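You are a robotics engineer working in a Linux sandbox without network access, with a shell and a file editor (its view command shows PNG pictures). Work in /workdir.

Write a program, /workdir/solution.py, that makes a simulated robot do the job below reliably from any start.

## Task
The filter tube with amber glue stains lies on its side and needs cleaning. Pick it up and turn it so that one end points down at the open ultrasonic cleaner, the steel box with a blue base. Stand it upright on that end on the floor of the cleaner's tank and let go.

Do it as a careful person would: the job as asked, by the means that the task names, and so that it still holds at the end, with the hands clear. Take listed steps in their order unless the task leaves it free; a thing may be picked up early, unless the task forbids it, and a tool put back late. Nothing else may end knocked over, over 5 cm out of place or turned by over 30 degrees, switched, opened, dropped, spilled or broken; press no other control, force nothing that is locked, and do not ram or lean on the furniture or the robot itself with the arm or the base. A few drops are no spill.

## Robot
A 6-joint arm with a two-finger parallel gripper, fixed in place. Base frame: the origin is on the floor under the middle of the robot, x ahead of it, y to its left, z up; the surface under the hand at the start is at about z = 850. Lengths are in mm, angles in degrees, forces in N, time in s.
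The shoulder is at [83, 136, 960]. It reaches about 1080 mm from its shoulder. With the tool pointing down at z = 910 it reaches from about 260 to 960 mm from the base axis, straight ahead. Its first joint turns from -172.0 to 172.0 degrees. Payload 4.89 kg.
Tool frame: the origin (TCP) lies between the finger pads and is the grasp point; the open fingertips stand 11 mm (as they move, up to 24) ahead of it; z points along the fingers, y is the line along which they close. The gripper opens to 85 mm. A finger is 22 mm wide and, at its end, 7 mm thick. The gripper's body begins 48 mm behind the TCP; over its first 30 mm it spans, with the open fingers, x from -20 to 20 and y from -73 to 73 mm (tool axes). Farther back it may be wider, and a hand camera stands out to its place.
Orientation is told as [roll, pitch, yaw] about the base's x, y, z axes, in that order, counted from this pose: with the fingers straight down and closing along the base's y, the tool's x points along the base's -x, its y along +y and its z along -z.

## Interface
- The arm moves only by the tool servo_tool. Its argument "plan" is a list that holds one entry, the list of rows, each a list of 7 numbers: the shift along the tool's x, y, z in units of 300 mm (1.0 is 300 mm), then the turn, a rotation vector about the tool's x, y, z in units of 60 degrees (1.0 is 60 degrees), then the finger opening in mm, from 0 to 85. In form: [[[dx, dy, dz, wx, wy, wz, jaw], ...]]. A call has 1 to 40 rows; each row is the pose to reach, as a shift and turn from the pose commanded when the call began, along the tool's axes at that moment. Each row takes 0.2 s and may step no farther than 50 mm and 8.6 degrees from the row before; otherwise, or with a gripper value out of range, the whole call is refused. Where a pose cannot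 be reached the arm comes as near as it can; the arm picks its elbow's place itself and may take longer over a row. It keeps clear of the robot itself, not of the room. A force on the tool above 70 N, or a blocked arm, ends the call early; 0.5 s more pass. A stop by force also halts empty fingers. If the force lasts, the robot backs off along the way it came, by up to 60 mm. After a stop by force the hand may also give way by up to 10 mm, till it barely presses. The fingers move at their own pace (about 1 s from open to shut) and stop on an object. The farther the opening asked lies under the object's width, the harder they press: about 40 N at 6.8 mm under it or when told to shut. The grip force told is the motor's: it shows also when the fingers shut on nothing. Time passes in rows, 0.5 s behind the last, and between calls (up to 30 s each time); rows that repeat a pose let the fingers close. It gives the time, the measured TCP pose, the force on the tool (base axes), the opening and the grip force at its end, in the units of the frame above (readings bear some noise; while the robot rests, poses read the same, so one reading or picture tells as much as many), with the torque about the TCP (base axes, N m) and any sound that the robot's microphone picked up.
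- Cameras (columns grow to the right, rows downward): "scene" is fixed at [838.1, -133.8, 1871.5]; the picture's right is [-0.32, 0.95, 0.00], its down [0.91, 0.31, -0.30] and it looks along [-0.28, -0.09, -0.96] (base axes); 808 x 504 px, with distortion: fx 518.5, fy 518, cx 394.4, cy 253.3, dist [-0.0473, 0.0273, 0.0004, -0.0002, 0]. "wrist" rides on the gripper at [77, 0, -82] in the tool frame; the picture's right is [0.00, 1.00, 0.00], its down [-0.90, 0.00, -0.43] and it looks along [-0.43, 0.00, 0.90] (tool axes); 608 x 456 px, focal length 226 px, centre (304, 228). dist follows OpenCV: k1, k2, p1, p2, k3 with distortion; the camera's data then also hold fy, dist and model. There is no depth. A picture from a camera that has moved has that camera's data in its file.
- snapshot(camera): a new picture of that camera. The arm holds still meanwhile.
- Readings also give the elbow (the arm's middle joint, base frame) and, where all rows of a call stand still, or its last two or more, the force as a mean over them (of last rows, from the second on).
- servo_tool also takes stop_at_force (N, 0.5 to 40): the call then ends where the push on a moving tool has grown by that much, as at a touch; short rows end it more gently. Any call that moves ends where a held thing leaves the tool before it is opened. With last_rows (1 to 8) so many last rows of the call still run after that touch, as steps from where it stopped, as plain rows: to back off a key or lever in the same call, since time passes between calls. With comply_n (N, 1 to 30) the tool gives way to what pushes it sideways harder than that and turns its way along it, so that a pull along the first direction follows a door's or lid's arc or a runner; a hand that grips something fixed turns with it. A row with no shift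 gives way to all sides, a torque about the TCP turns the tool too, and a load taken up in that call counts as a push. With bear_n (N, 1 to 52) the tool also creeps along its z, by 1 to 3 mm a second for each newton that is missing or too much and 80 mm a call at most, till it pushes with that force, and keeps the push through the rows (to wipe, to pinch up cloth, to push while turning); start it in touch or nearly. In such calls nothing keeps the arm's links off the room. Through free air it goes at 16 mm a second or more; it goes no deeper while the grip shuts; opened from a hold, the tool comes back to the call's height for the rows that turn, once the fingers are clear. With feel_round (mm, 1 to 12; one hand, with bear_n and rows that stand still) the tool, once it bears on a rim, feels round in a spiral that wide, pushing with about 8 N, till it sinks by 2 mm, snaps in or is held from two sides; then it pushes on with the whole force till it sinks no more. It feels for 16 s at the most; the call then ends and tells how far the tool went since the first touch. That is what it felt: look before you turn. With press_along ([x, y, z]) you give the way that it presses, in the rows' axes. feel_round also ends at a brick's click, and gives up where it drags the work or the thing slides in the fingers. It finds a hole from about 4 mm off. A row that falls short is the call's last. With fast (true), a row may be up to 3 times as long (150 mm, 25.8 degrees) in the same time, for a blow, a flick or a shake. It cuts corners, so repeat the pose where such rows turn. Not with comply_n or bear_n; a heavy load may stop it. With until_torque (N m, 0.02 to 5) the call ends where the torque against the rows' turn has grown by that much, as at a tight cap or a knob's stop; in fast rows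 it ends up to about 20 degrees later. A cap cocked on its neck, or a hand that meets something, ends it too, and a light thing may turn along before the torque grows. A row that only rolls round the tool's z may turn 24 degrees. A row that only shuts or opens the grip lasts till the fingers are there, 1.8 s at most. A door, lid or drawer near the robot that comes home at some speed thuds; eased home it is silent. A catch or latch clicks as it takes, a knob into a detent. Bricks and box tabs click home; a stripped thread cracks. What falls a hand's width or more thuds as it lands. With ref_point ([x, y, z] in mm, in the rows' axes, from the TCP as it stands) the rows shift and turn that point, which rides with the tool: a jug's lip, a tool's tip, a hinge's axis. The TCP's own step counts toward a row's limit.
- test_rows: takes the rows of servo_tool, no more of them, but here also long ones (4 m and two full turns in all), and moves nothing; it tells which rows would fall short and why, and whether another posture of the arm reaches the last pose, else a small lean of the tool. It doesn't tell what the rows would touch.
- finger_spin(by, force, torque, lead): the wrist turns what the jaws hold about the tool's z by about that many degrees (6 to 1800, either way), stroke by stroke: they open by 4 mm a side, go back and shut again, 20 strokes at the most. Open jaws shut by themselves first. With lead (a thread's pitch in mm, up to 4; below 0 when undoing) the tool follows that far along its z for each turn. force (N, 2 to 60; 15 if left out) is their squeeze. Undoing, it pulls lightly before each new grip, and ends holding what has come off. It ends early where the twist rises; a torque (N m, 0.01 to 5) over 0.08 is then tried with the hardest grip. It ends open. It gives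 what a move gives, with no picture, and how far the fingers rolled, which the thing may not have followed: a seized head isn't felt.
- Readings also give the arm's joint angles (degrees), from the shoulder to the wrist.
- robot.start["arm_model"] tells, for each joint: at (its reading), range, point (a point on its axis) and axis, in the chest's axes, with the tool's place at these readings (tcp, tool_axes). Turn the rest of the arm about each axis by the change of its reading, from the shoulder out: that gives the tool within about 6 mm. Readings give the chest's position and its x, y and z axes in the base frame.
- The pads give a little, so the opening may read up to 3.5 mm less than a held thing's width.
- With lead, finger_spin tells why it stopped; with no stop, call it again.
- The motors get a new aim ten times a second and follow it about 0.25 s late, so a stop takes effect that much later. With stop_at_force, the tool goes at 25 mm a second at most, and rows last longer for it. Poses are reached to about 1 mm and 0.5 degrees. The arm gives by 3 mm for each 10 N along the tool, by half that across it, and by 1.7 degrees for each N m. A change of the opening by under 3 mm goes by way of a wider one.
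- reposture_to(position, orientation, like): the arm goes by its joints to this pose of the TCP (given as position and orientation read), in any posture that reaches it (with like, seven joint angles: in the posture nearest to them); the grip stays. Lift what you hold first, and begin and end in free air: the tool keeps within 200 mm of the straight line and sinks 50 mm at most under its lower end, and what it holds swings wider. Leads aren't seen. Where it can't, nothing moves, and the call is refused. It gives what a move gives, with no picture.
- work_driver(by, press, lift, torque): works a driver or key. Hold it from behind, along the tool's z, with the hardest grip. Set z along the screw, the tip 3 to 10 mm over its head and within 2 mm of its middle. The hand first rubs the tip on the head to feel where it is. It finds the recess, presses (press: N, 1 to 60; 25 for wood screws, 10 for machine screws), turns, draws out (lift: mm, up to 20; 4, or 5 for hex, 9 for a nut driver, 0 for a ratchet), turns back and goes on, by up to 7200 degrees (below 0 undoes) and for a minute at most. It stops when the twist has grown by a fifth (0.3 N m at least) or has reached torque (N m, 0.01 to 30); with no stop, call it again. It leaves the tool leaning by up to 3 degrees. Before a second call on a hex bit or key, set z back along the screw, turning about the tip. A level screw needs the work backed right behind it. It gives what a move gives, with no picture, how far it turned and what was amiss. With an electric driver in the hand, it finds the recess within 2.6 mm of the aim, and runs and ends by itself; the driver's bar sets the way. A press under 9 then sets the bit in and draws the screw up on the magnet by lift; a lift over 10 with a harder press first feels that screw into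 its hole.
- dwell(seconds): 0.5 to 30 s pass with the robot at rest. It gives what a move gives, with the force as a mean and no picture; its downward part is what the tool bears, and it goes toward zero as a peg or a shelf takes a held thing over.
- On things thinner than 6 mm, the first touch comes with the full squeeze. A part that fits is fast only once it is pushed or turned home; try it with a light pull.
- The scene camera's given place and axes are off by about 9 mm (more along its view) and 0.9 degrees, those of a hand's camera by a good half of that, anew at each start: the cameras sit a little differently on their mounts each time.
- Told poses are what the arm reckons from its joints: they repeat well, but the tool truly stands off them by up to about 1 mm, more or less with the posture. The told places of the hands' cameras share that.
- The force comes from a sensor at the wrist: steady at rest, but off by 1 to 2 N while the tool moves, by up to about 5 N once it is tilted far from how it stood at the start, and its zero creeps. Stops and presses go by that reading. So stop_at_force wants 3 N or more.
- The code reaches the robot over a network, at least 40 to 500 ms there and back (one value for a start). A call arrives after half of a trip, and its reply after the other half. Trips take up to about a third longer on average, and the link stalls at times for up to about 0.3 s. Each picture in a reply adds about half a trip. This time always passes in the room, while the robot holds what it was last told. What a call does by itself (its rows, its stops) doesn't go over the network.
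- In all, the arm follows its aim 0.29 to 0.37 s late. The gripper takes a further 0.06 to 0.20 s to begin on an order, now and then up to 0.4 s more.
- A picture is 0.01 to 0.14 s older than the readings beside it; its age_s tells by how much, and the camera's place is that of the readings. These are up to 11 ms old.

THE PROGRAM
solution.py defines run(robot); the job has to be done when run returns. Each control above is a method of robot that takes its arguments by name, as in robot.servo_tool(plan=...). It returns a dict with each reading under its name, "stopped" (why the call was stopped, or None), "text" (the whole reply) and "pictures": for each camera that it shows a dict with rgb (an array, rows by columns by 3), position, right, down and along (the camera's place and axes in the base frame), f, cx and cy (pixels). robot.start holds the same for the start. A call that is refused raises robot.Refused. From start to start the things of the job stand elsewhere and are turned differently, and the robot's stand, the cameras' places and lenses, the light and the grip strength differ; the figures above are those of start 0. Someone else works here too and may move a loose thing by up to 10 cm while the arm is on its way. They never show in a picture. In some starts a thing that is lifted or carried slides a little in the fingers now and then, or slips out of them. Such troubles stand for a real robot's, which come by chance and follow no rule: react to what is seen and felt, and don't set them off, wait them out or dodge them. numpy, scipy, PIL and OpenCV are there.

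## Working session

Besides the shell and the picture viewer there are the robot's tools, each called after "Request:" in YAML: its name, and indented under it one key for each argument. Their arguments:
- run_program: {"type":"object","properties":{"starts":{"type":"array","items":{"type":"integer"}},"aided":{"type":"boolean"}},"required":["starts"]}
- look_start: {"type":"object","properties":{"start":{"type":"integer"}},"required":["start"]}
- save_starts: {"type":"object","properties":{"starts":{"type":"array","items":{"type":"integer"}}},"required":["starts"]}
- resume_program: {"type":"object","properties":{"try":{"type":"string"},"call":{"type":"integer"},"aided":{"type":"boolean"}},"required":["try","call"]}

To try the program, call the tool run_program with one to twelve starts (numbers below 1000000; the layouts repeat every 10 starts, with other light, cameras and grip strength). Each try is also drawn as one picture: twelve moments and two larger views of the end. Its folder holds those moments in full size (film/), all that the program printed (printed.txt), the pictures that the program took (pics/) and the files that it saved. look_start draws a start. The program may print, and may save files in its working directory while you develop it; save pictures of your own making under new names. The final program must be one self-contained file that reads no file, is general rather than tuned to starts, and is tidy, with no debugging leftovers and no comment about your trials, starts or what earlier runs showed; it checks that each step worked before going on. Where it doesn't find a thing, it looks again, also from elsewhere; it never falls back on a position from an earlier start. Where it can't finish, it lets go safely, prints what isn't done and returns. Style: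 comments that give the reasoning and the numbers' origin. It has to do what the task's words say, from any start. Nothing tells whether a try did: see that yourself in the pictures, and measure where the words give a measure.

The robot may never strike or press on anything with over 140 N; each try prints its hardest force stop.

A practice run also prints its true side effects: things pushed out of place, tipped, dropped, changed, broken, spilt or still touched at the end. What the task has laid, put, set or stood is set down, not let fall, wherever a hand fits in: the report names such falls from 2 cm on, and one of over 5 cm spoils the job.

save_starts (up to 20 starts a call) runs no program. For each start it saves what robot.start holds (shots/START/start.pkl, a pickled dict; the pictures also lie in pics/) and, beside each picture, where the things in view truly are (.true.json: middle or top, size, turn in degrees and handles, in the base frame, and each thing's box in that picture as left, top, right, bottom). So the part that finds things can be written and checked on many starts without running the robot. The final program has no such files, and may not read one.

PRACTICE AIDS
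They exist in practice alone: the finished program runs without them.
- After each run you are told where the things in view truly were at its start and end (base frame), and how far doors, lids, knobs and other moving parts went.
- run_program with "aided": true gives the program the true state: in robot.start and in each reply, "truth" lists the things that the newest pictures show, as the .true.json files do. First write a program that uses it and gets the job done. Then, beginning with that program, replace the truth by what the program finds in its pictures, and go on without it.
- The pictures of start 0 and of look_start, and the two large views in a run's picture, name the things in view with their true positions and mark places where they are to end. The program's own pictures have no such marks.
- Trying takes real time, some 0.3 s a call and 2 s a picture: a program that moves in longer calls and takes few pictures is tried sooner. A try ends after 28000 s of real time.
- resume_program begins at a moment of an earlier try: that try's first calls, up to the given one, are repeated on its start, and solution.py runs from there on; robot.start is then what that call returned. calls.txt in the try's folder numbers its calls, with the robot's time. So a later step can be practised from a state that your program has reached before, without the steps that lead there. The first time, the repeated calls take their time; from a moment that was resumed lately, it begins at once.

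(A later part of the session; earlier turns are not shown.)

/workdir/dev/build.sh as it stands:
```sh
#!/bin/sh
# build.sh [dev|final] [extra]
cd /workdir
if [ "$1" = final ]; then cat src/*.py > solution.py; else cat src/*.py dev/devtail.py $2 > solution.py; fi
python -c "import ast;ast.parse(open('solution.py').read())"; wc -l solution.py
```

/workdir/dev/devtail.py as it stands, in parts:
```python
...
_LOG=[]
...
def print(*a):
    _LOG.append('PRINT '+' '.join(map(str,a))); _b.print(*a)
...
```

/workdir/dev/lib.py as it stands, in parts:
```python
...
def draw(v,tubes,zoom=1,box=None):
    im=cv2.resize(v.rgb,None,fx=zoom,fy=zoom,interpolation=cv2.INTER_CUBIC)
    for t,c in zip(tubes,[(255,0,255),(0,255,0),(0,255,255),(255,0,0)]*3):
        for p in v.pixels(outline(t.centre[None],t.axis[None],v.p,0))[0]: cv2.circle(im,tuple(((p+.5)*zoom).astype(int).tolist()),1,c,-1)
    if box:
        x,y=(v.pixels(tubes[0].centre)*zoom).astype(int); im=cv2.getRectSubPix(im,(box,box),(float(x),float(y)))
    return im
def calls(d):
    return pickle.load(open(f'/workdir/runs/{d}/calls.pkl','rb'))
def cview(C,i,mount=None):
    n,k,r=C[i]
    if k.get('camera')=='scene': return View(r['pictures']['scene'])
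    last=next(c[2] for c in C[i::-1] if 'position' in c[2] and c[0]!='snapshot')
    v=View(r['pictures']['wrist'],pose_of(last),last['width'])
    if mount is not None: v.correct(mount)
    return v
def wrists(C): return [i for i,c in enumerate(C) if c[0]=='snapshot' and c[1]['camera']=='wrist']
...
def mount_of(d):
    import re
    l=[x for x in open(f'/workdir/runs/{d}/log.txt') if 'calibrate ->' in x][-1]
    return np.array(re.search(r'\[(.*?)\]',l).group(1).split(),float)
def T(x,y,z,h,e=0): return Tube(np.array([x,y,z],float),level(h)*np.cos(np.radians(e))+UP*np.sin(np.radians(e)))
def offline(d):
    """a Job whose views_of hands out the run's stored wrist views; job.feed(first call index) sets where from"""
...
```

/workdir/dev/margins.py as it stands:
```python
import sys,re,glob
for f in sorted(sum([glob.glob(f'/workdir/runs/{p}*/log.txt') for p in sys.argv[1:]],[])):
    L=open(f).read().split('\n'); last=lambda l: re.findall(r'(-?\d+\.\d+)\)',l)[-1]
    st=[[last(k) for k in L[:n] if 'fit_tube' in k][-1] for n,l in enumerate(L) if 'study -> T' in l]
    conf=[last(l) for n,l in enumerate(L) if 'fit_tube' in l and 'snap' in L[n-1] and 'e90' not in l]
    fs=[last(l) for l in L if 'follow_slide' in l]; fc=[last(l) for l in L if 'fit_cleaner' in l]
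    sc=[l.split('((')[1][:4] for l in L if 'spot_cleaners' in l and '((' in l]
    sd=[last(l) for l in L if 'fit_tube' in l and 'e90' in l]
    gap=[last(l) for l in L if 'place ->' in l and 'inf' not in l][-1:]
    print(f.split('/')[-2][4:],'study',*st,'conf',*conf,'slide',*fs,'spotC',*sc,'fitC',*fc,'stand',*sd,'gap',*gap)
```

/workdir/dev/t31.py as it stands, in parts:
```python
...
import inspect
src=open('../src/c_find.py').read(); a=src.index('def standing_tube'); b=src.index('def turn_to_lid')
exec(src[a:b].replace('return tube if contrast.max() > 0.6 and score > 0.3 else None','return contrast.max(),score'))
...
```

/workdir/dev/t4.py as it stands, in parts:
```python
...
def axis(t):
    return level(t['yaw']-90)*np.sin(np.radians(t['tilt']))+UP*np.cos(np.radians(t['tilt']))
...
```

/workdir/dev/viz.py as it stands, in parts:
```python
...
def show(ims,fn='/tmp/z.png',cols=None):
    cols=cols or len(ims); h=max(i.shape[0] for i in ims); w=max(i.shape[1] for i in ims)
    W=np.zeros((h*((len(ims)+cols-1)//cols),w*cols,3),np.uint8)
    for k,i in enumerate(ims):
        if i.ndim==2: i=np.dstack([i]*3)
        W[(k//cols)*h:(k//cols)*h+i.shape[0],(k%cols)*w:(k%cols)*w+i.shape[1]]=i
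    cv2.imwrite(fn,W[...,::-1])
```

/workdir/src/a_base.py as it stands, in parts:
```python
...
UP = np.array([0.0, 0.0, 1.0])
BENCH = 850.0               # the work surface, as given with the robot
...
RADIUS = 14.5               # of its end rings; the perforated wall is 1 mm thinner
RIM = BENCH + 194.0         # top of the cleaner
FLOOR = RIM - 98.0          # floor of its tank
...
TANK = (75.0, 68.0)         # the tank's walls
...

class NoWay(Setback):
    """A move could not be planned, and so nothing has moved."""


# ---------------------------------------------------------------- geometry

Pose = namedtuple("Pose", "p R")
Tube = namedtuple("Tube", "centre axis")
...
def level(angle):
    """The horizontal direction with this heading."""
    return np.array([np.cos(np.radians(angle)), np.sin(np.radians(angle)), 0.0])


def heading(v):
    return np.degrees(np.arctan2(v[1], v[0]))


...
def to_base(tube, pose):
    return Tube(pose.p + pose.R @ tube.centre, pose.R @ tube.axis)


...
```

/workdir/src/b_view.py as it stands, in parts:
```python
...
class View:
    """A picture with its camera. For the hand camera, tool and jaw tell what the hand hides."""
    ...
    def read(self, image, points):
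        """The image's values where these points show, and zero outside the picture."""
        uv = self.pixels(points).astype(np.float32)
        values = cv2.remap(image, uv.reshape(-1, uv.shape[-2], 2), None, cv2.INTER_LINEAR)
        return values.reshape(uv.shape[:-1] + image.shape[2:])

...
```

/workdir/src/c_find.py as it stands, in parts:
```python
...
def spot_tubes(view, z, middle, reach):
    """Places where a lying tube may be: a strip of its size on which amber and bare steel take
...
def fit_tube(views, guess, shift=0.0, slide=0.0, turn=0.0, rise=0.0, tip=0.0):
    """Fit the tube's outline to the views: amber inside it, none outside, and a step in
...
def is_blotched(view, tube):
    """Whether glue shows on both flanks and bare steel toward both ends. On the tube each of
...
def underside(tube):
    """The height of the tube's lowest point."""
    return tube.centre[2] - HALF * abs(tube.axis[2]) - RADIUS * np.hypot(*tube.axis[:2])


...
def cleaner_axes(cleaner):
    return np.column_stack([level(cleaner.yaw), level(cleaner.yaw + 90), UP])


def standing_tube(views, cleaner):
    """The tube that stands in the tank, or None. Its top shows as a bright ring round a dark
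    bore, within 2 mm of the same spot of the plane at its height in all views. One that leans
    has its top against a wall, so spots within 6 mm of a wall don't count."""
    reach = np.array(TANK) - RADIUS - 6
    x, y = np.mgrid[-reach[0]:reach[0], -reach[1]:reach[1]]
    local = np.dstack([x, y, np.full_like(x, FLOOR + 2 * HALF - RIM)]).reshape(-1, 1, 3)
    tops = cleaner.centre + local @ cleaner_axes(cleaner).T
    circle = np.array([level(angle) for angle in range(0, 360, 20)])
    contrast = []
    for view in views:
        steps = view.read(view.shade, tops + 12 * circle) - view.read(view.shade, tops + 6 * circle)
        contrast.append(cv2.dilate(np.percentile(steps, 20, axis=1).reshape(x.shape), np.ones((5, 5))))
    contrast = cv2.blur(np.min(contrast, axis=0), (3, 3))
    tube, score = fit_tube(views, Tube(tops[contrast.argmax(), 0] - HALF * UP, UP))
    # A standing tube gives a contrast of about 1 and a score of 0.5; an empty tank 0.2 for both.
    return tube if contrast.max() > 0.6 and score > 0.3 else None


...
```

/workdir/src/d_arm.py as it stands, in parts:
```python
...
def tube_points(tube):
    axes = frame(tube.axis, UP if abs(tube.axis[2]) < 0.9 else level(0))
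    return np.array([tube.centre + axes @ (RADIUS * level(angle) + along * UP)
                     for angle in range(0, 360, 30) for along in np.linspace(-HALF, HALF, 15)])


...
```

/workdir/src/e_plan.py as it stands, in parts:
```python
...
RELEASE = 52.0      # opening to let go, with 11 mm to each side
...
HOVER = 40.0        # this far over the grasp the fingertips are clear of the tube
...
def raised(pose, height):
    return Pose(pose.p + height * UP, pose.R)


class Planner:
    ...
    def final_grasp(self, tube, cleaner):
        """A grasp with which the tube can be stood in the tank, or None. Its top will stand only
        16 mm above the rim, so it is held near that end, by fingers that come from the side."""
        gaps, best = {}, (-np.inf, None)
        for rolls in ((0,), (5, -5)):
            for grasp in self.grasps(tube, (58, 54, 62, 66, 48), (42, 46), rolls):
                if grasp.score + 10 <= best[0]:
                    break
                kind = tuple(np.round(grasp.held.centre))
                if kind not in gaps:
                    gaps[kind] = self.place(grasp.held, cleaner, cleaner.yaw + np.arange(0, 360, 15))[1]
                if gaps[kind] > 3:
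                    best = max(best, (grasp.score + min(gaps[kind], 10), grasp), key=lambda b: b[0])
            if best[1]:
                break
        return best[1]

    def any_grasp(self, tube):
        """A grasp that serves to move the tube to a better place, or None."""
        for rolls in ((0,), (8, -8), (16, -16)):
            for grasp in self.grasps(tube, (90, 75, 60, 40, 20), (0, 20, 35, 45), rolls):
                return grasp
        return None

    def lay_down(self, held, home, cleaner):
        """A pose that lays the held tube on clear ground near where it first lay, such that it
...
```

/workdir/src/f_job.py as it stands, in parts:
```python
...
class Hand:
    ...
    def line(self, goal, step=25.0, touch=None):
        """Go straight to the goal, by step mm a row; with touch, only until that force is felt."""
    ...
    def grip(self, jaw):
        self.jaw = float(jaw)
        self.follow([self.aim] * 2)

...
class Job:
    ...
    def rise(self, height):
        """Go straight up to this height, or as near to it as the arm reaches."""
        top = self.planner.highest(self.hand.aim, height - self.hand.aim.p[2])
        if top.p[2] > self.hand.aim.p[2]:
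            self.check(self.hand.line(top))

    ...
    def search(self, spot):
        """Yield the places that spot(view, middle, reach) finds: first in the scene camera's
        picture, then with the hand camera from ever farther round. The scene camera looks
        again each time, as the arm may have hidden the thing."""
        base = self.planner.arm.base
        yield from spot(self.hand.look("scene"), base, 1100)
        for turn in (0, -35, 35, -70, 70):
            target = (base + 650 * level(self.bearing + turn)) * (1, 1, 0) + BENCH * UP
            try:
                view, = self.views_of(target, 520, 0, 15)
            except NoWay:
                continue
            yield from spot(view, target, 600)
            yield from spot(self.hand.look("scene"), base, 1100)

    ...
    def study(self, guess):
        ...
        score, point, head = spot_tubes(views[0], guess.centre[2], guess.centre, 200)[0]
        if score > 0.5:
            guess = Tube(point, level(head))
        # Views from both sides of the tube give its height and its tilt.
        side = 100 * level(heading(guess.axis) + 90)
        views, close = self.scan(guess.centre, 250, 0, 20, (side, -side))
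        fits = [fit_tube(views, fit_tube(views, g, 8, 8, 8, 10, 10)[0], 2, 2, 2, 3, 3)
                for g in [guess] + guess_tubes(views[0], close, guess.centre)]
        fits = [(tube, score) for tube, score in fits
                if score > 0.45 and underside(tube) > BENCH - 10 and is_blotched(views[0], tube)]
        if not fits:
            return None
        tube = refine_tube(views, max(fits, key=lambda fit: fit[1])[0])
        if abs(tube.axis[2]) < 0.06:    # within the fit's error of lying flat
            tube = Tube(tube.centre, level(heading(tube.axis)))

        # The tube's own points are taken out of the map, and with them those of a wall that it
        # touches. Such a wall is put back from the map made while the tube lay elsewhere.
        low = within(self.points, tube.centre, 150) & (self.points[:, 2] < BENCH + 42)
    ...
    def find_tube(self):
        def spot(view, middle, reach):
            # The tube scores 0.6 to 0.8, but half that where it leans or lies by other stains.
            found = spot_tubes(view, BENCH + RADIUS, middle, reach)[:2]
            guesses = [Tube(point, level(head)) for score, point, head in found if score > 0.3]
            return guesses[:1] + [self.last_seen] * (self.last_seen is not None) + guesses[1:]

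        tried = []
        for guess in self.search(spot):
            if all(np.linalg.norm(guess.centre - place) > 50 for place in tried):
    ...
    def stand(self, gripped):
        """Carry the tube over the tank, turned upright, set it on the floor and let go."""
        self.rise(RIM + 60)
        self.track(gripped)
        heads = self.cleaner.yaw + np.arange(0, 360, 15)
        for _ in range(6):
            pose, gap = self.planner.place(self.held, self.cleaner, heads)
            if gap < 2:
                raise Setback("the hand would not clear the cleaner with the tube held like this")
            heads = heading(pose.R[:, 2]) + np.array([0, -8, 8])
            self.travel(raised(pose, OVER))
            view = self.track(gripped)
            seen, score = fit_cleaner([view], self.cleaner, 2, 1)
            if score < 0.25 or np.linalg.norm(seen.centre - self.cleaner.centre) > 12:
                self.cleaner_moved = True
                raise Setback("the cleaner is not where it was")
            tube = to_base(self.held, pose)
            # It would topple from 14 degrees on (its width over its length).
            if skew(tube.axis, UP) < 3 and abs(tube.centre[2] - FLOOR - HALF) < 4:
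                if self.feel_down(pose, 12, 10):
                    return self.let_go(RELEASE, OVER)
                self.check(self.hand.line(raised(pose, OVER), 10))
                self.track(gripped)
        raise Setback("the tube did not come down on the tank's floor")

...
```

```bash
cd /workdir && python - <<'E'
def sub(f,a,b):
    s=open(f).read(); assert s.count(a)==1,(f,a,s.count(a)); open(f,'w').write(s.replace(a,b))
sub('src/c_find.py','''    # A standing tube gives a contrast of about 1 and a score of 0.5; an empty tank 0.2 for both.
    return tube if contrast.max() > 0.6 and score > 0.3 else None''','''    # A standing tube gives a contrast of about 0.9 and a score of 0.4; an empty tank 0.1 for both.
    return tube if contrast.max() > 0.45 and score > 0.2 else None''')
sub('src/e_plan.py','''                if gaps[kind] > 3:
''','''                # The boxes' corners, which come nearest to the rim, stand well out of the hand.
                if gaps[kind] > 1:
''')
sub('src/f_job.py','if gap < 2:','if gap < 0:')
E
cd dev && cat > t33.py <<'E'
from lib import *
d='014_start21'; C=calls(d); m=mount_of(d)
L=open(f'../runs/{d}/log.txt').read().split('\n')
I=[i for i in wrists(C) if 80<i<400]; V=[cview(C,i,m) for i in I]; t=T(803,-55,961,88)
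V=[v for v in V if np.linalg.norm((v.p-t.centre)[:2])<0.55*(v.p[2]-961) and v.p[2]<1400 and 30<v.pixels(t.centre)[1]<300][:12]; print(len(V))
px=View.pixels
for W in (900,985,995,1005,1015,1025):
    def pixels(s,P): return px(s,P+UP*0.27*np.maximum(W-P[...,2:],0))
    View.pixels=pixels
    f,sc=fit_tube(V,t,3,3,3,5,3); print(W,f.centre,'%.1f %.1f'%(heading(f.axis),np.degrees(np.arcsin(f.axis[2]))),'%.2f'%sc,np.array([fit_tube([v],f)[1] for v in V]))
E
python t33.py; cat > t34.py <<'E'
from lib import *
for d in sys.argv[1:]:
    job=offline(d); P=job.planner; c=job.cleaner; A=cleaner_axes(c); rng=np.random.default_rng(0); res=''; t0=time.time()
    for e in [0]*12+[30]*4+[50]*4:
        while True:
            ax=level(rng.uniform(0,360))*np.cos(np.radians(e))+UP*np.sin(np.radians(e))
            t=Tube(c.centre+A@np.r_[rng.uniform(-60,60,2),0],ax); t.centre[2]+=FLOOR-underside(t)
            loc=(tube_points(t)-c.centre)@A; room=(np.array(TANK)-abs(loc[:,:2])).min(1)
            if room.min()>0 and (e==0 or room[loc[:,2]>np.median(loc[:,2])].min()<3): break
        g=P.final_grasp(t,c); r='F'
        if g is None:
            g=P.any_grasp(t); r='-' if g is None else ('R' if P.lay_down(g.held,job.home,c) is not None else 'r')
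        res+=r
    print(d,res[:12],res[12:16],res[16:],'%.0fs'%(time.time()-t0))
E
python t34.py 015_start101 015_start102 & python t34.py 015_start100 015_start109; wait
```

```text
12
900 [802.94 -55.67 970.78] 87.9 -1.0 0.42 [0.44 0.52 0.41 0.38 0.38 0.38 0.33 0.5  0.5  0.47 0.37 0.34]
985 [802.63 -55.8  968.62] 87.9 -0.3 0.43 [0.44 0.52 0.41 0.37 0.38 0.41 0.36 0.49 0.5  0.47 0.38 0.36]
995 [802.61 -55.81 965.06] 87.9 -0.3 0.43 [0.44 0.52 0.41 0.37 0.38 0.41 0.37 0.49 0.5  0.48 0.38 0.36]
1005 [802.56 -55.82 961.64] 87.8 -0.3 0.43 [0.44 0.52 0.41 0.37 0.38 0.41 0.37 0.49 0.5  0.48 0.38 0.37]
1015 [802.53 -55.79 958.27] 87.8 -0.2 0.43 [0.44 0.52 0.41 0.38 0.39 0.41 0.37 0.5  0.51 0.48 0.38 0.37]
1025 [802.51 -55.79 954.77] 87.8 -0.3 0.43 [0.45 0.52 0.41 0.38 0.39 0.42 0.37 0.5  0.51 0.48 0.38 0.37]
015_start100 -------R---- R--F F-FF 26s
015_start109 ------------ ---- FFFF 31s
015_start101 -----R-R---- -RRR F-F- 30s
015_start102 ------------ R--- FFF- 31s
```

```bash
cd /workdir && cat > dev/x_nudge.py <<'E'

_lg=Job.let_go
def _lg2(s,jaw,lift):
    if jaw==RELEASE and not hasattr(s,'nudged'):
        s.nudged=1; h=s.hand; s.last_seen,s.held=to_base(s.held,h.pose),None
        h.grip(jaw); h.line(raised(h.aim,14),5)
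        h.line(Pose(h.aim.p+h.aim.R[:,1]*np.random.default_rng().choice([-42,42]),h.aim.R),5,touch=10); _LOG.append('DEV NUDGE')
        h.line(raised(h.aim,HOVER),5,touch=8); return s.rise(RIM+130)
    return _lg(s,jaw,lift)
Job.let_go=_lg2
E
dev/build.sh dev dev/x_nudge.py
```

```text
1401 solution.py
```

Request:
run_program:
  starts: [111,115]
  aided: true

```text
start 111: the program ran to its end; ended at 404 s after 173 calls; force stops 0; side effects: none; picture: runs/016_start111/film.png
truly, at the start (base frame, mm): used filter screen middle [526.0, -542.0, 868.0], turned 45.0 degrees; ultrasonic cleaner plug middle [692.0, 114.0, 950.0], turned 45.0 degrees; coil tester plug middle [458.0, -119.0, 950.0], turned 45.0 degrees; cleaner lid middle [889.0, -16.0, 1132.0], turned to 105.0 degrees (shut 0.0, open 105.0); cleaner timer dial middle [691.0, -102.0, 892.0], turned to 0.0 degrees (shut 0.0, open 180.0); ultrasonic cleaner cord middle [769.0, 60.0, 866.0]; ultrasonic cleaner middle [801.0, -83.0, 947.0], turned -53.0 degrees; coil tester cord middle [494.0, -161.0, 865.0]; coil test key middle [650.0, -212.0, 900.0], slid to -0.0 (shut 0.0, open 2.0); pulse counter plug middle [359.0, -218.0, 950.0], turned 45.0 degrees; coil tester middle [608.0, -226.0, 888.0], turned 45.0 degrees
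truly, at the end (base frame, mm): used filter screen middle [801.0, -83.0, 1003.0], turned 34.0 degrees; cleaner lid middle [889.0, -16.0, 1132.0], turned to 105.0 degrees (shut 0.0, open 105.0); ultrasonic cleaner middle [801.0, -83.0, 947.0], turned -53.0 degrees; coil test key middle [650.0, -212.0, 900.0], slid to -0.0 (shut 0.0, open 2.0); cleaner timer dial middle [691.0, -102.0, 892.0], turned to 0.0 degrees (shut 0.0, open 180.0); coil tester middle [608.0, -226.0, 888.0], turned 45.0 degrees; coil tester plug middle [458.0, -119.0, 950.0], turned 45.0 degrees; ultrasonic cleaner plug middle [692.0, 114.0, 950.0], turned 45.0 degrees; sponge middle [877.0, -269.0, 866.0]; wire basket middle [750.0, -382.0, 897.0], turned 45.0 degrees; encoder wheel crank middle [490.0, -349.0, 914.0], turned to 0.0 degrees (shut 0.0, open 360.0); coil tester cord middle [494.0, -161.0, 865.0]; ultrasonic cleaner cord middle [769.0, 60.0, 866.0]; filter housing cap middle [1008.0, -364.0, 965.0], turned 45.0 degrees; pulse counter plug middle [359.0, -218.0, 950.0], turned 45.0 degrees; parts brush middle [997.0, -149.0, 867.0], turned 37.0 degrees
truly, parts that move: cleaner lid turns from 0 (shut) to 105 (open) degrees: 105 at the start, 105 to 105 on the way, 105 at the end; cleaner timer dial turns from 0 (shut) to 180 (open) degrees: 0 at the start, 0 to 0 on the way, 0 at the end; coil test key slides from 0 (shut) to 2 (open) mm: -0 at the start, -0 to -0 on the way, -0 at the end; encoder wheel crank turns from 0 (shut) to 360 (open) degrees: 0 at the start, 0 to 0 on the way, 0 at the end; counter zero key slides from 0 (shut) to 2 (open) mm: -0 at the start, -0 to -0 on the way, -0 at the end; cleaner start key slides from 0 (shut) to 2 (open) mm: -0 at the start,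 -0 to -0 on the way, -0 at the end; nozzle case lid turns from 0 (shut) to 170 (open) degrees: -0 at the start, -0 to -0 on the way, -0 at the end; needle case lid turns from 0 (shut) to 170 (open) degrees: -0 at the start, -0 to -0 on the way, -0 at the end
Setback: the tube did not stay upright.
Done: the tube stands upright on the floor of the cleaner's tank.

start 115: the program ran to its end; ended at 953 s after 496 calls; force stops 0; side effects: none; picture: runs/016_start115/film.png
truly, at the start (base frame, mm): used filter screen middle [491.0, -506.0, 868.0], turned 45.0 degrees; counter zero key middle [380.0, -349.0, 912.0], slid to -0.0 (shut 0.0, open 2.0); pulse counter plug middle [324.0, -182.0, 950.0], turned 45.0 degrees; wine-red-ring seal kit middle [141.0, -566.0, 859.0], turned 45.0 degrees; pulse counter cord middle [324.0, -237.0, 867.0]; encoder wheel crank middle [455.0, -314.0, 914.0], turned to 0.0 degrees (shut 0.0, open 360.0); solenoid coil middle [225.0, -694.0, 864.0], turned 48.0 degrees; nozzle case lid middle [311.0, -681.0, 869.0], turned to -0.0 degrees (shut 0.0, open 170.0); solenoid coil middle [190.0, -707.0, 864.0], turned 51.0 degrees; nozzle case middle [311.0, -681.0, 856.0], turned 47.0 degrees; glue nozzle middle [310.0, -680.0, 857.0], turned 47.0 degrees
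truly, at the end (base frame, mm): used filter screen middle [794.0, -20.0, 1003.0], turned -110.0 degrees; cleaner lid middle [687.0, 4.0, 1132.0], turned to 105.0 degrees (shut 0.0, open 105.0); ultrasonic cleaner middle [794.0, -22.0, 947.0], turned 76.0 degrees; coil test key middle [615.0, -177.0, 900.0], slid to -0.0 (shut 0.0, open 2.0); ultrasonic cleaner plug middle [656.0, 150.0, 950.0], turned 45.0 degrees; coil tester middle [573.0, -191.0, 888.0], turned 45.0 degrees; coil tester plug middle [423.0, -83.0, 950.0], turned 45.0 degrees
truly, parts that move: counter zero key slides from 0 (shut) to 2 (open) mm: -0 at the start, -0 to -0 on the way, -0 at the end; encoder wheel crank turns from 0 (shut) to 360 (open) degrees: 0 at the start, 0 to 0 on the way, 0 at the end; nozzle case lid turns from 0 (shut) to 170 (open) degrees: -0 at the start, -0 to -0 on the way, -0 at the end; cleaner lid turns from 0 (shut) to 105 (open) degrees: 105 at the start, 105 to 105 on the way, 105 at the end; coil test key slides from 0 (shut) to 2 (open) mm: -0 at the start, -0 to -0 on the way, -0 at the end; gauge plunger slides from 0 (shut) to 25 (open) mm: -0 at the start, -0 to -0 on the way, -0 at the end; nozzle case lid turns from 0 (shut) to 170 (open) degrees: -0 at the start, -0 to -0 on the way, -0 at the end; needle case lid turns from 0 (shut) to 170 (open) degrees: -0 at the start, -0 to -0 on the way, -0 at the end
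Setback: the tube did not stay upright.
Setback: the arm did not get where it should (None).
Setback: the arm did not get where it should (None).
Setback: the arm did not get where it should (None).
Setback: the arm did not get where it should (None).
Setback: the arm did not get where it should (None).
Done: the tube stands upright on the floor of the cleaner's tank.
```

```bash
cd /workdir && for r in 016_start111 016_start115; do echo == $r; awk '/DEV NUDGE/{on=1} on' runs/$r/log.txt | awk '/snap/{k=$4$5$6$7$8; if(k==last||k=="") next; last=k; print; next} /study ->|PRINT|_grasp ->|standing|follow_slide|lay_down/{print}' | cut -c1-150 | head -24; done; echo; grep -B3 -m1 'did not get where' runs/016_start115/log.txt | cut -c1-330
```

```text
== 016_start111
64 snap wrist ([807.0, -89.0, 961.0], -142.0, 90)
  standing_tube -> None [0.2s]
PRINT Setback: the tube did not stay upright.
  standing_tube -> None [0.2s]
  study -> None [5.6s]
  study -> T[807.  -89.9 969.5] h-52.0 e0.0 [6.0s]
  final_grasp -> None [0.3s]
  any_grasp -> (2.25, P[785.4 -62.4 980.3] h0 l0 s0, T[35.  -0.  10.8] h0.0 e0.0, 13.00, [-0. -0.  0.]) [0.3s]
  final_grasp -> (15.40, P[ 559.4 -559.5  880.2] h135 l28 s1, T[34.4  0.  33.2] h0.0 e28.0, 13.00, [0. 0. 0.]) [0.9s]
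  lay_down -> P[ 552.  -550.8  878.3] h135 l0 s1 [0.9s]
128 snap scene ([526.0, -527.0, 868.0], 45.0, 90)
  study -> T[ 527.  -526.9  867. ] h135.7 e0.0 [4.9s]
  final_grasp -> (16.60, P[ 494.  -494.8  880.1] h-44 l32 s1, T[32.1  0.  35.4] h-0.0 e32.0, 13.00, [-0. -0.  0.]) [0.6s]
155 snap wrist ([527.0, -527.0, 868.0], 45.0, 90)
158 snap wrist ([526.0, -525.0, 1093.0], 78.0, 82)
  follow_slide -> (T[28.7 -0.7 38.8] h1.1 e40.8, 0.98) [0.4s]
161 snap wrist ([803.0, -79.0, 1126.0], 26.0, 4)
  follow_slide -> (T[26.4 -1.1 42.7] h1.2 e44.3, 0.91) [0.4s]
163 snap wrist ([799.0, -83.0, 1127.0], 34.0, 2)
  follow_slide -> (T[26.4 -1.  41.9] h1.2 e44.3, 0.90) [0.4s]
171 snap wrist ([801.0, -83.0, 1003.0], 34.0, 0)
  standing_tube -> T[ 798.5  -81.7 1003. ] h0.0 e90.0 [0.2s]
PRINT Done: the tube stands upright on the floor of the cleaner's tank.
== 016_start115
63 snap wrist ([766.0, -13.0, 1003.0], -25.0, 27)
  standing_tube -> None [0.2s]
PRINT Setback: the tube did not stay upright.
  standing_tube -> None [0.2s]
  study -> None [6.2s]
  study -> None [5.8s]
  study -> None [6.4s]
PRINT Setback: the arm did not get where it should (None).
  standing_tube -> None [0.2s]
  study -> None [5.7s]
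  study -> None [4.9s]
  study -> None [4.3s]
PRINT Setback: the arm did not get where it should (None).
  standing_tube -> None [0.2s]
  study -> None [4.6s]
  study -> None [4.4s]
  study -> None [5.7s]
PRINT Setback: the arm did not get where it should (None).
  standing_tube -> None [0.2s]
  study -> None [4.5s]
  study -> None [4.5s]
  study -> None [4.0s]
PRINT Setback: the arm did not get where it should (None).
  standing_tube -> None [0.2s]

  route -> arr(215, 6) [0.2s]
127 t249.6 n40 [58.6, -355.4, 1257.9] F[-1.4, -0.5, 1.6] T[0.09, -0.28, 0.01] w84.8 q[-101, -27, 100, 90, 104, -99] 
128 t250.7 n6 [46.3, -342.6, 1259.5] F[-1.3, -0.1, 1.9] T[0.07, -0.28, -0.02] w84.8 q[-103, -28, 101, 89, 105, -111] out of reach, approached as far as the arm can: row 2 (row 2: the arm would meet the robot's body; short by 5.0 mm and 3.0 degrees)
PRINT Setback: the arm did not get where it should (None).
```

```bash
cd /workdir && awk '/DEV NUDGE/{on=1} on' runs/016_start115/log.txt | grep -e fit_tube -e guess_tubes -e 'study ->' -e is_blo -e spot_tubes | cut -c1-110 | sed -n '3,26p'; awk '/DEV NUDGE/{on=1} on' runs/016_start115/log.txt | grep -A2 'study -> T' | cut -c1-150; cd dev; cat > t35.py <<'E'
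from lib import *
d='016_start115'; C=calls(d); m=mount_of(d); L=open(f'../runs/{d}/log.txt').read().split('\n')
n=[n for n,l in enumerate(L) if 'study -> None' in l][0]
I=[int(k.split()[0]) for k in L[:n] if 'snap wrist' in k][-8:]; print(I)
t=T(766,-13,1003,160,63)
show([draw(cview(C,i,m),[t],1.5,300) for i in I[:1]+I[3:]],cols=3)
E
python t35.py
```

```text
  spot_tubes -> ((0.36, [768.57 -13.22 864.5 ], 170), (0.22, [ 858.3  -351.74  864.5 ], 10), (0.18, [ 173.32 -
  spot_tubes -> ((0.56, [748.57 -23.22 864.5 ], 0), (0.23, [ 606.07 -190.72  864.5 ], 0), (0.15, [621.59  57.2
  guess_tubes -> () [0.0s]
  fit_tube -> (T[740.3 -18.4 856.6] h11.3 e-13.5, 0.12) [0.4s]
  fit_tube -> (T[740.4 -18.2 856.2] h11.5 e-13.8, 0.12) [0.3s]
  study -> None [6.2s]
  spot_tubes -> ((0.43, [ 751.71   -6.11 1001.17], 160), (0.13, [ 643.45 -149.7  1001.17], 110), (0.13, [ 866.
  guess_tubes -> (T[767.1 -21.2 999.6] h139.1 e55.8, T[ 793.2  -76.5 1011.7] h-68.2 e25.0, T[ 838.3 -113.7 103
  fit_tube -> (T[757.3 -10.1 994.9] h-10.7 e-76.5, 0.67) [0.4s]
  fit_tube -> (T[756.9  -9.9 994.3] h-7.6 e-77.3, 0.68) [0.3s]
  fit_tube -> (T[756.9  -9.9 994.3] h167.6 e76.8, 0.67) [0.3s]
  fit_tube -> (T[756.9  -9.9 994.2] h172.5 e77.3, 0.68) [0.3s]
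  fit_tube -> (T[ 795.6  -95.2 1013.8] h-41.6 e34.7, 0.21) [0.3s]
  fit_tube -> (T[ 795.6  -95.8 1013.1] h-40.5 e35.4, 0.22) [0.3s]
  fit_tube -> (T[ 863.   -93.6 1035.3] h-155.0 e18.4, 0.32) [0.3s]
  fit_tube -> (T[ 862.6  -93.5 1035.2] h-154.8 e18.1, 0.32) [0.4s]
  is_blotched -> False [0.0s]
  is_blotched -> False [0.0s]
  study -> None [5.8s]
  spot_tubes -> ((0.41, [ 536.45 -431.36  864.5 ], 20), (0.18, [ 850.98 -364.56  864.5 ], 70), (0.16, [ 473.49
  spot_tubes -> ((0.41, [ 541.14 -429.65  864.5 ], 20), (0.11, [ 647.94 -556.46  864.5 ], 130), (0.11, [ 744.6
  guess_tubes -> (T[ 542.3 -427.9  844.9] h27.4 e1.0) [0.0s]
  fit_tube -> (T[ 529.3 -429.   855.2] h32.8 e-0.9, 0.24) [0.4s]
  fit_tube -> (T[ 529.3 -428.9  855.5] h32.9 e-1.4, 0.25) [0.3s]
  study -> T[ 766.1  -11.7 1002.2] h-10.0 e-67.2 [4.6s]
  final_grasp -> None [0.0s]
  any_grasp -> (-7.30, P[ 758.8   -9.  1047.8] h178 l17 s-1, T[20.6 -0.  41.4] h-0.0 e50.2, 13.00, [-0. -0.  0.]) [0.1s]
--
  study -> T[ 413.3 -520.9  865.3] h-43.8 e0.0 [4.2s]
  place -> (P[ 789.3  -33.3 1049. ] h76 l62 s-1, 3.62) [0.2s]
  place -> (P[ 789.4  -33.2 1049. ] h76 l58 s-1, 6.29) [0.2s]
[74, 76, 78, 81, 83, 85, 87, 89]
```

View /tmp/z.png

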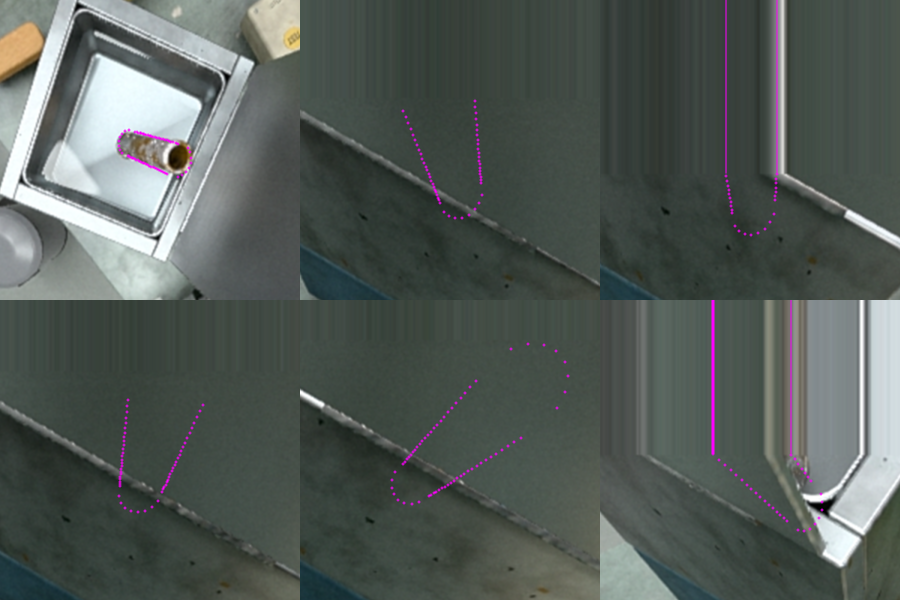

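```bash
cd /workdir && python - <<'E'
def sub(f,a,b):
    s=open(f).read(); assert s.count(a)==1,(f,a,s.count(a)); open(f,'w').write(s.replace(a,b))
sub('src/f_job.py','''            except NoWay:
                continue''','''            except Setback:
                continue''')
sub('src/f_job.py','''            # The tube scores 0.6 to 0.8, but half that where it leans or lies by other stains.
            found = spot_tubes(view, BENCH + RADIUS, middle, reach)[:2]
            guesses = [Tube(point, level(head)) for score, point, head in found if score > 0.3]
            return guesses[:1] + [self.last_seen] * (self.last_seen is not None) + guesses[1:]
''','''            # The tube scores 0.6 to 0.8, but half that where it leans or lies by other stains.
            # Its last known place is a better guess than such a doubtful find.
            found = [(score, Tube(point, level(head))) for score, point, head
                     in spot_tubes(view, BENCH + RADIUS, middle, reach)[:2] if score > 0.3]
            found += [(0.55, self.last_seen)] if self.last_seen else []
            return [guess for _, guess in sorted(found, key=lambda find: -find[0])]
''')
sub('src/f_job.py','''        fits = [(tube, score) for tube, score in fits
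                if score > 0.45 and underside(tube) > BENCH - 10 and is_blotched(views[0], tube)]
''','''        # The tube scores 0.6 to 0.8, other stained things up to 0.5.
        fits = [(tube, score) for tube, score in fits if score > 0.4
                and underside(tube) > BENCH - 10 and any(is_blotched(v, tube) for v in views)]
''')
sub('src/a_base.py','''

class NoWay(Setback):
    """A move could not be planned, and so nothing has moved."""
''','')
for f in ('src/e_plan.py','src/f_job.py'):
    s=open(f).read(); open(f,'w').write(s.replace('NoWay','Setback'))
E
cd dev && cat > t36.py <<'E'
from lib import *
import re
# every fit of the logged studies that scores over 0.4: does the glue-and-steel check agree with the truth?
for d in ('014_start24','014_start21','016_start115','016_start111'):
    L=open(f'../runs/{d}/log.txt').read().split('\n'); C=calls(d); m=mount_of(d); truth=None; seen=set(); out=[]
    for n,l in enumerate(L):
        k=re.search(r'snap \w+ \(\[(.*?)\]',l)
        if k: truth=np.array(k.group(1).split(','),float)
        if 'fit_tube' in l and 'snap' not in L[n-1] and 'e90' not in l and 'is_blo' not in L[n-1]:
            x=[float(q) for q in re.findall(r'-?\d+\.\d*',l)[:6]]; I=tuple([int(k.split()[0]) for k in L[:n] if 'snap wrist' in k][-5:])
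            key=(I,tuple(np.round(np.array(x[:2])/15)))
            if x[5]>0.4 and key not in seen and underside(T(*x[:5]))>840:
                seen.add(key); b=''.join(str(int(is_blotched(cview(C,i,m),T(*x[:5])))) for i in I)
                out.append('%s%.2f:%s'%('T' if np.linalg.norm(truth-x[:3])<25 else 'false',x[5],b))
    print(d,*out)
E
python t36.py; cd ..; awk 'length>100{print FILENAME":"FNR": "length}' src/*.py | tr '\n' ' '
```

```text
014_start24 T0.73:11111 false0.48:00000 false0.50:00000 false0.50:00000
014_start21 T0.76:11111 T0.72:11111
016_start115 T0.75:11111 T0.67:00010 T0.67:00010 T0.68:00010 T0.70:00010 T0.68:00010 T0.68:10010 T0.68:11111
016_start111 T0.74:11111 T0.44:10111 T0.44:10111 T0.72:11111
src/c_find.py:38: 106 src/c_find.py:41: 114 src/c_find.py:61: 101 src/c_find.py:167: 107 src/c_find.py:213: 108 src/c_find.py:251: 103 src/d_arm.py:16: 103 src/d_arm.py:46: 103 src/d_arm.py:51: 107 src/d_arm.py:52: 104 src/d_arm.py:76: 106 src/d_arm.py:77: 101 src/d_arm.py:78: 104 src/d_arm.py:106: 101 src/d_arm.py:113: 103 src/e_plan.py:37: 101 src/e_plan.py:62: 105 src/e_plan.py:82: 113 src/e_plan.py:149: 108 src/e_plan.py:155: 101 src/e_plan.py:157: 108 src/e_plan.py:173: 104 src/e_plan.py:199: 104 src/e_plan.py:206: 106 src/f_job.py:32: 101 src/f_job.py:35: 110 src/f_job.py:46: 106 src/f_job.py:47: 109 src/f_job.py:94: 101 src/f_job.py:107: 106 src/f_job.py:164: 104 src/f_job.py:252: 109 
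```

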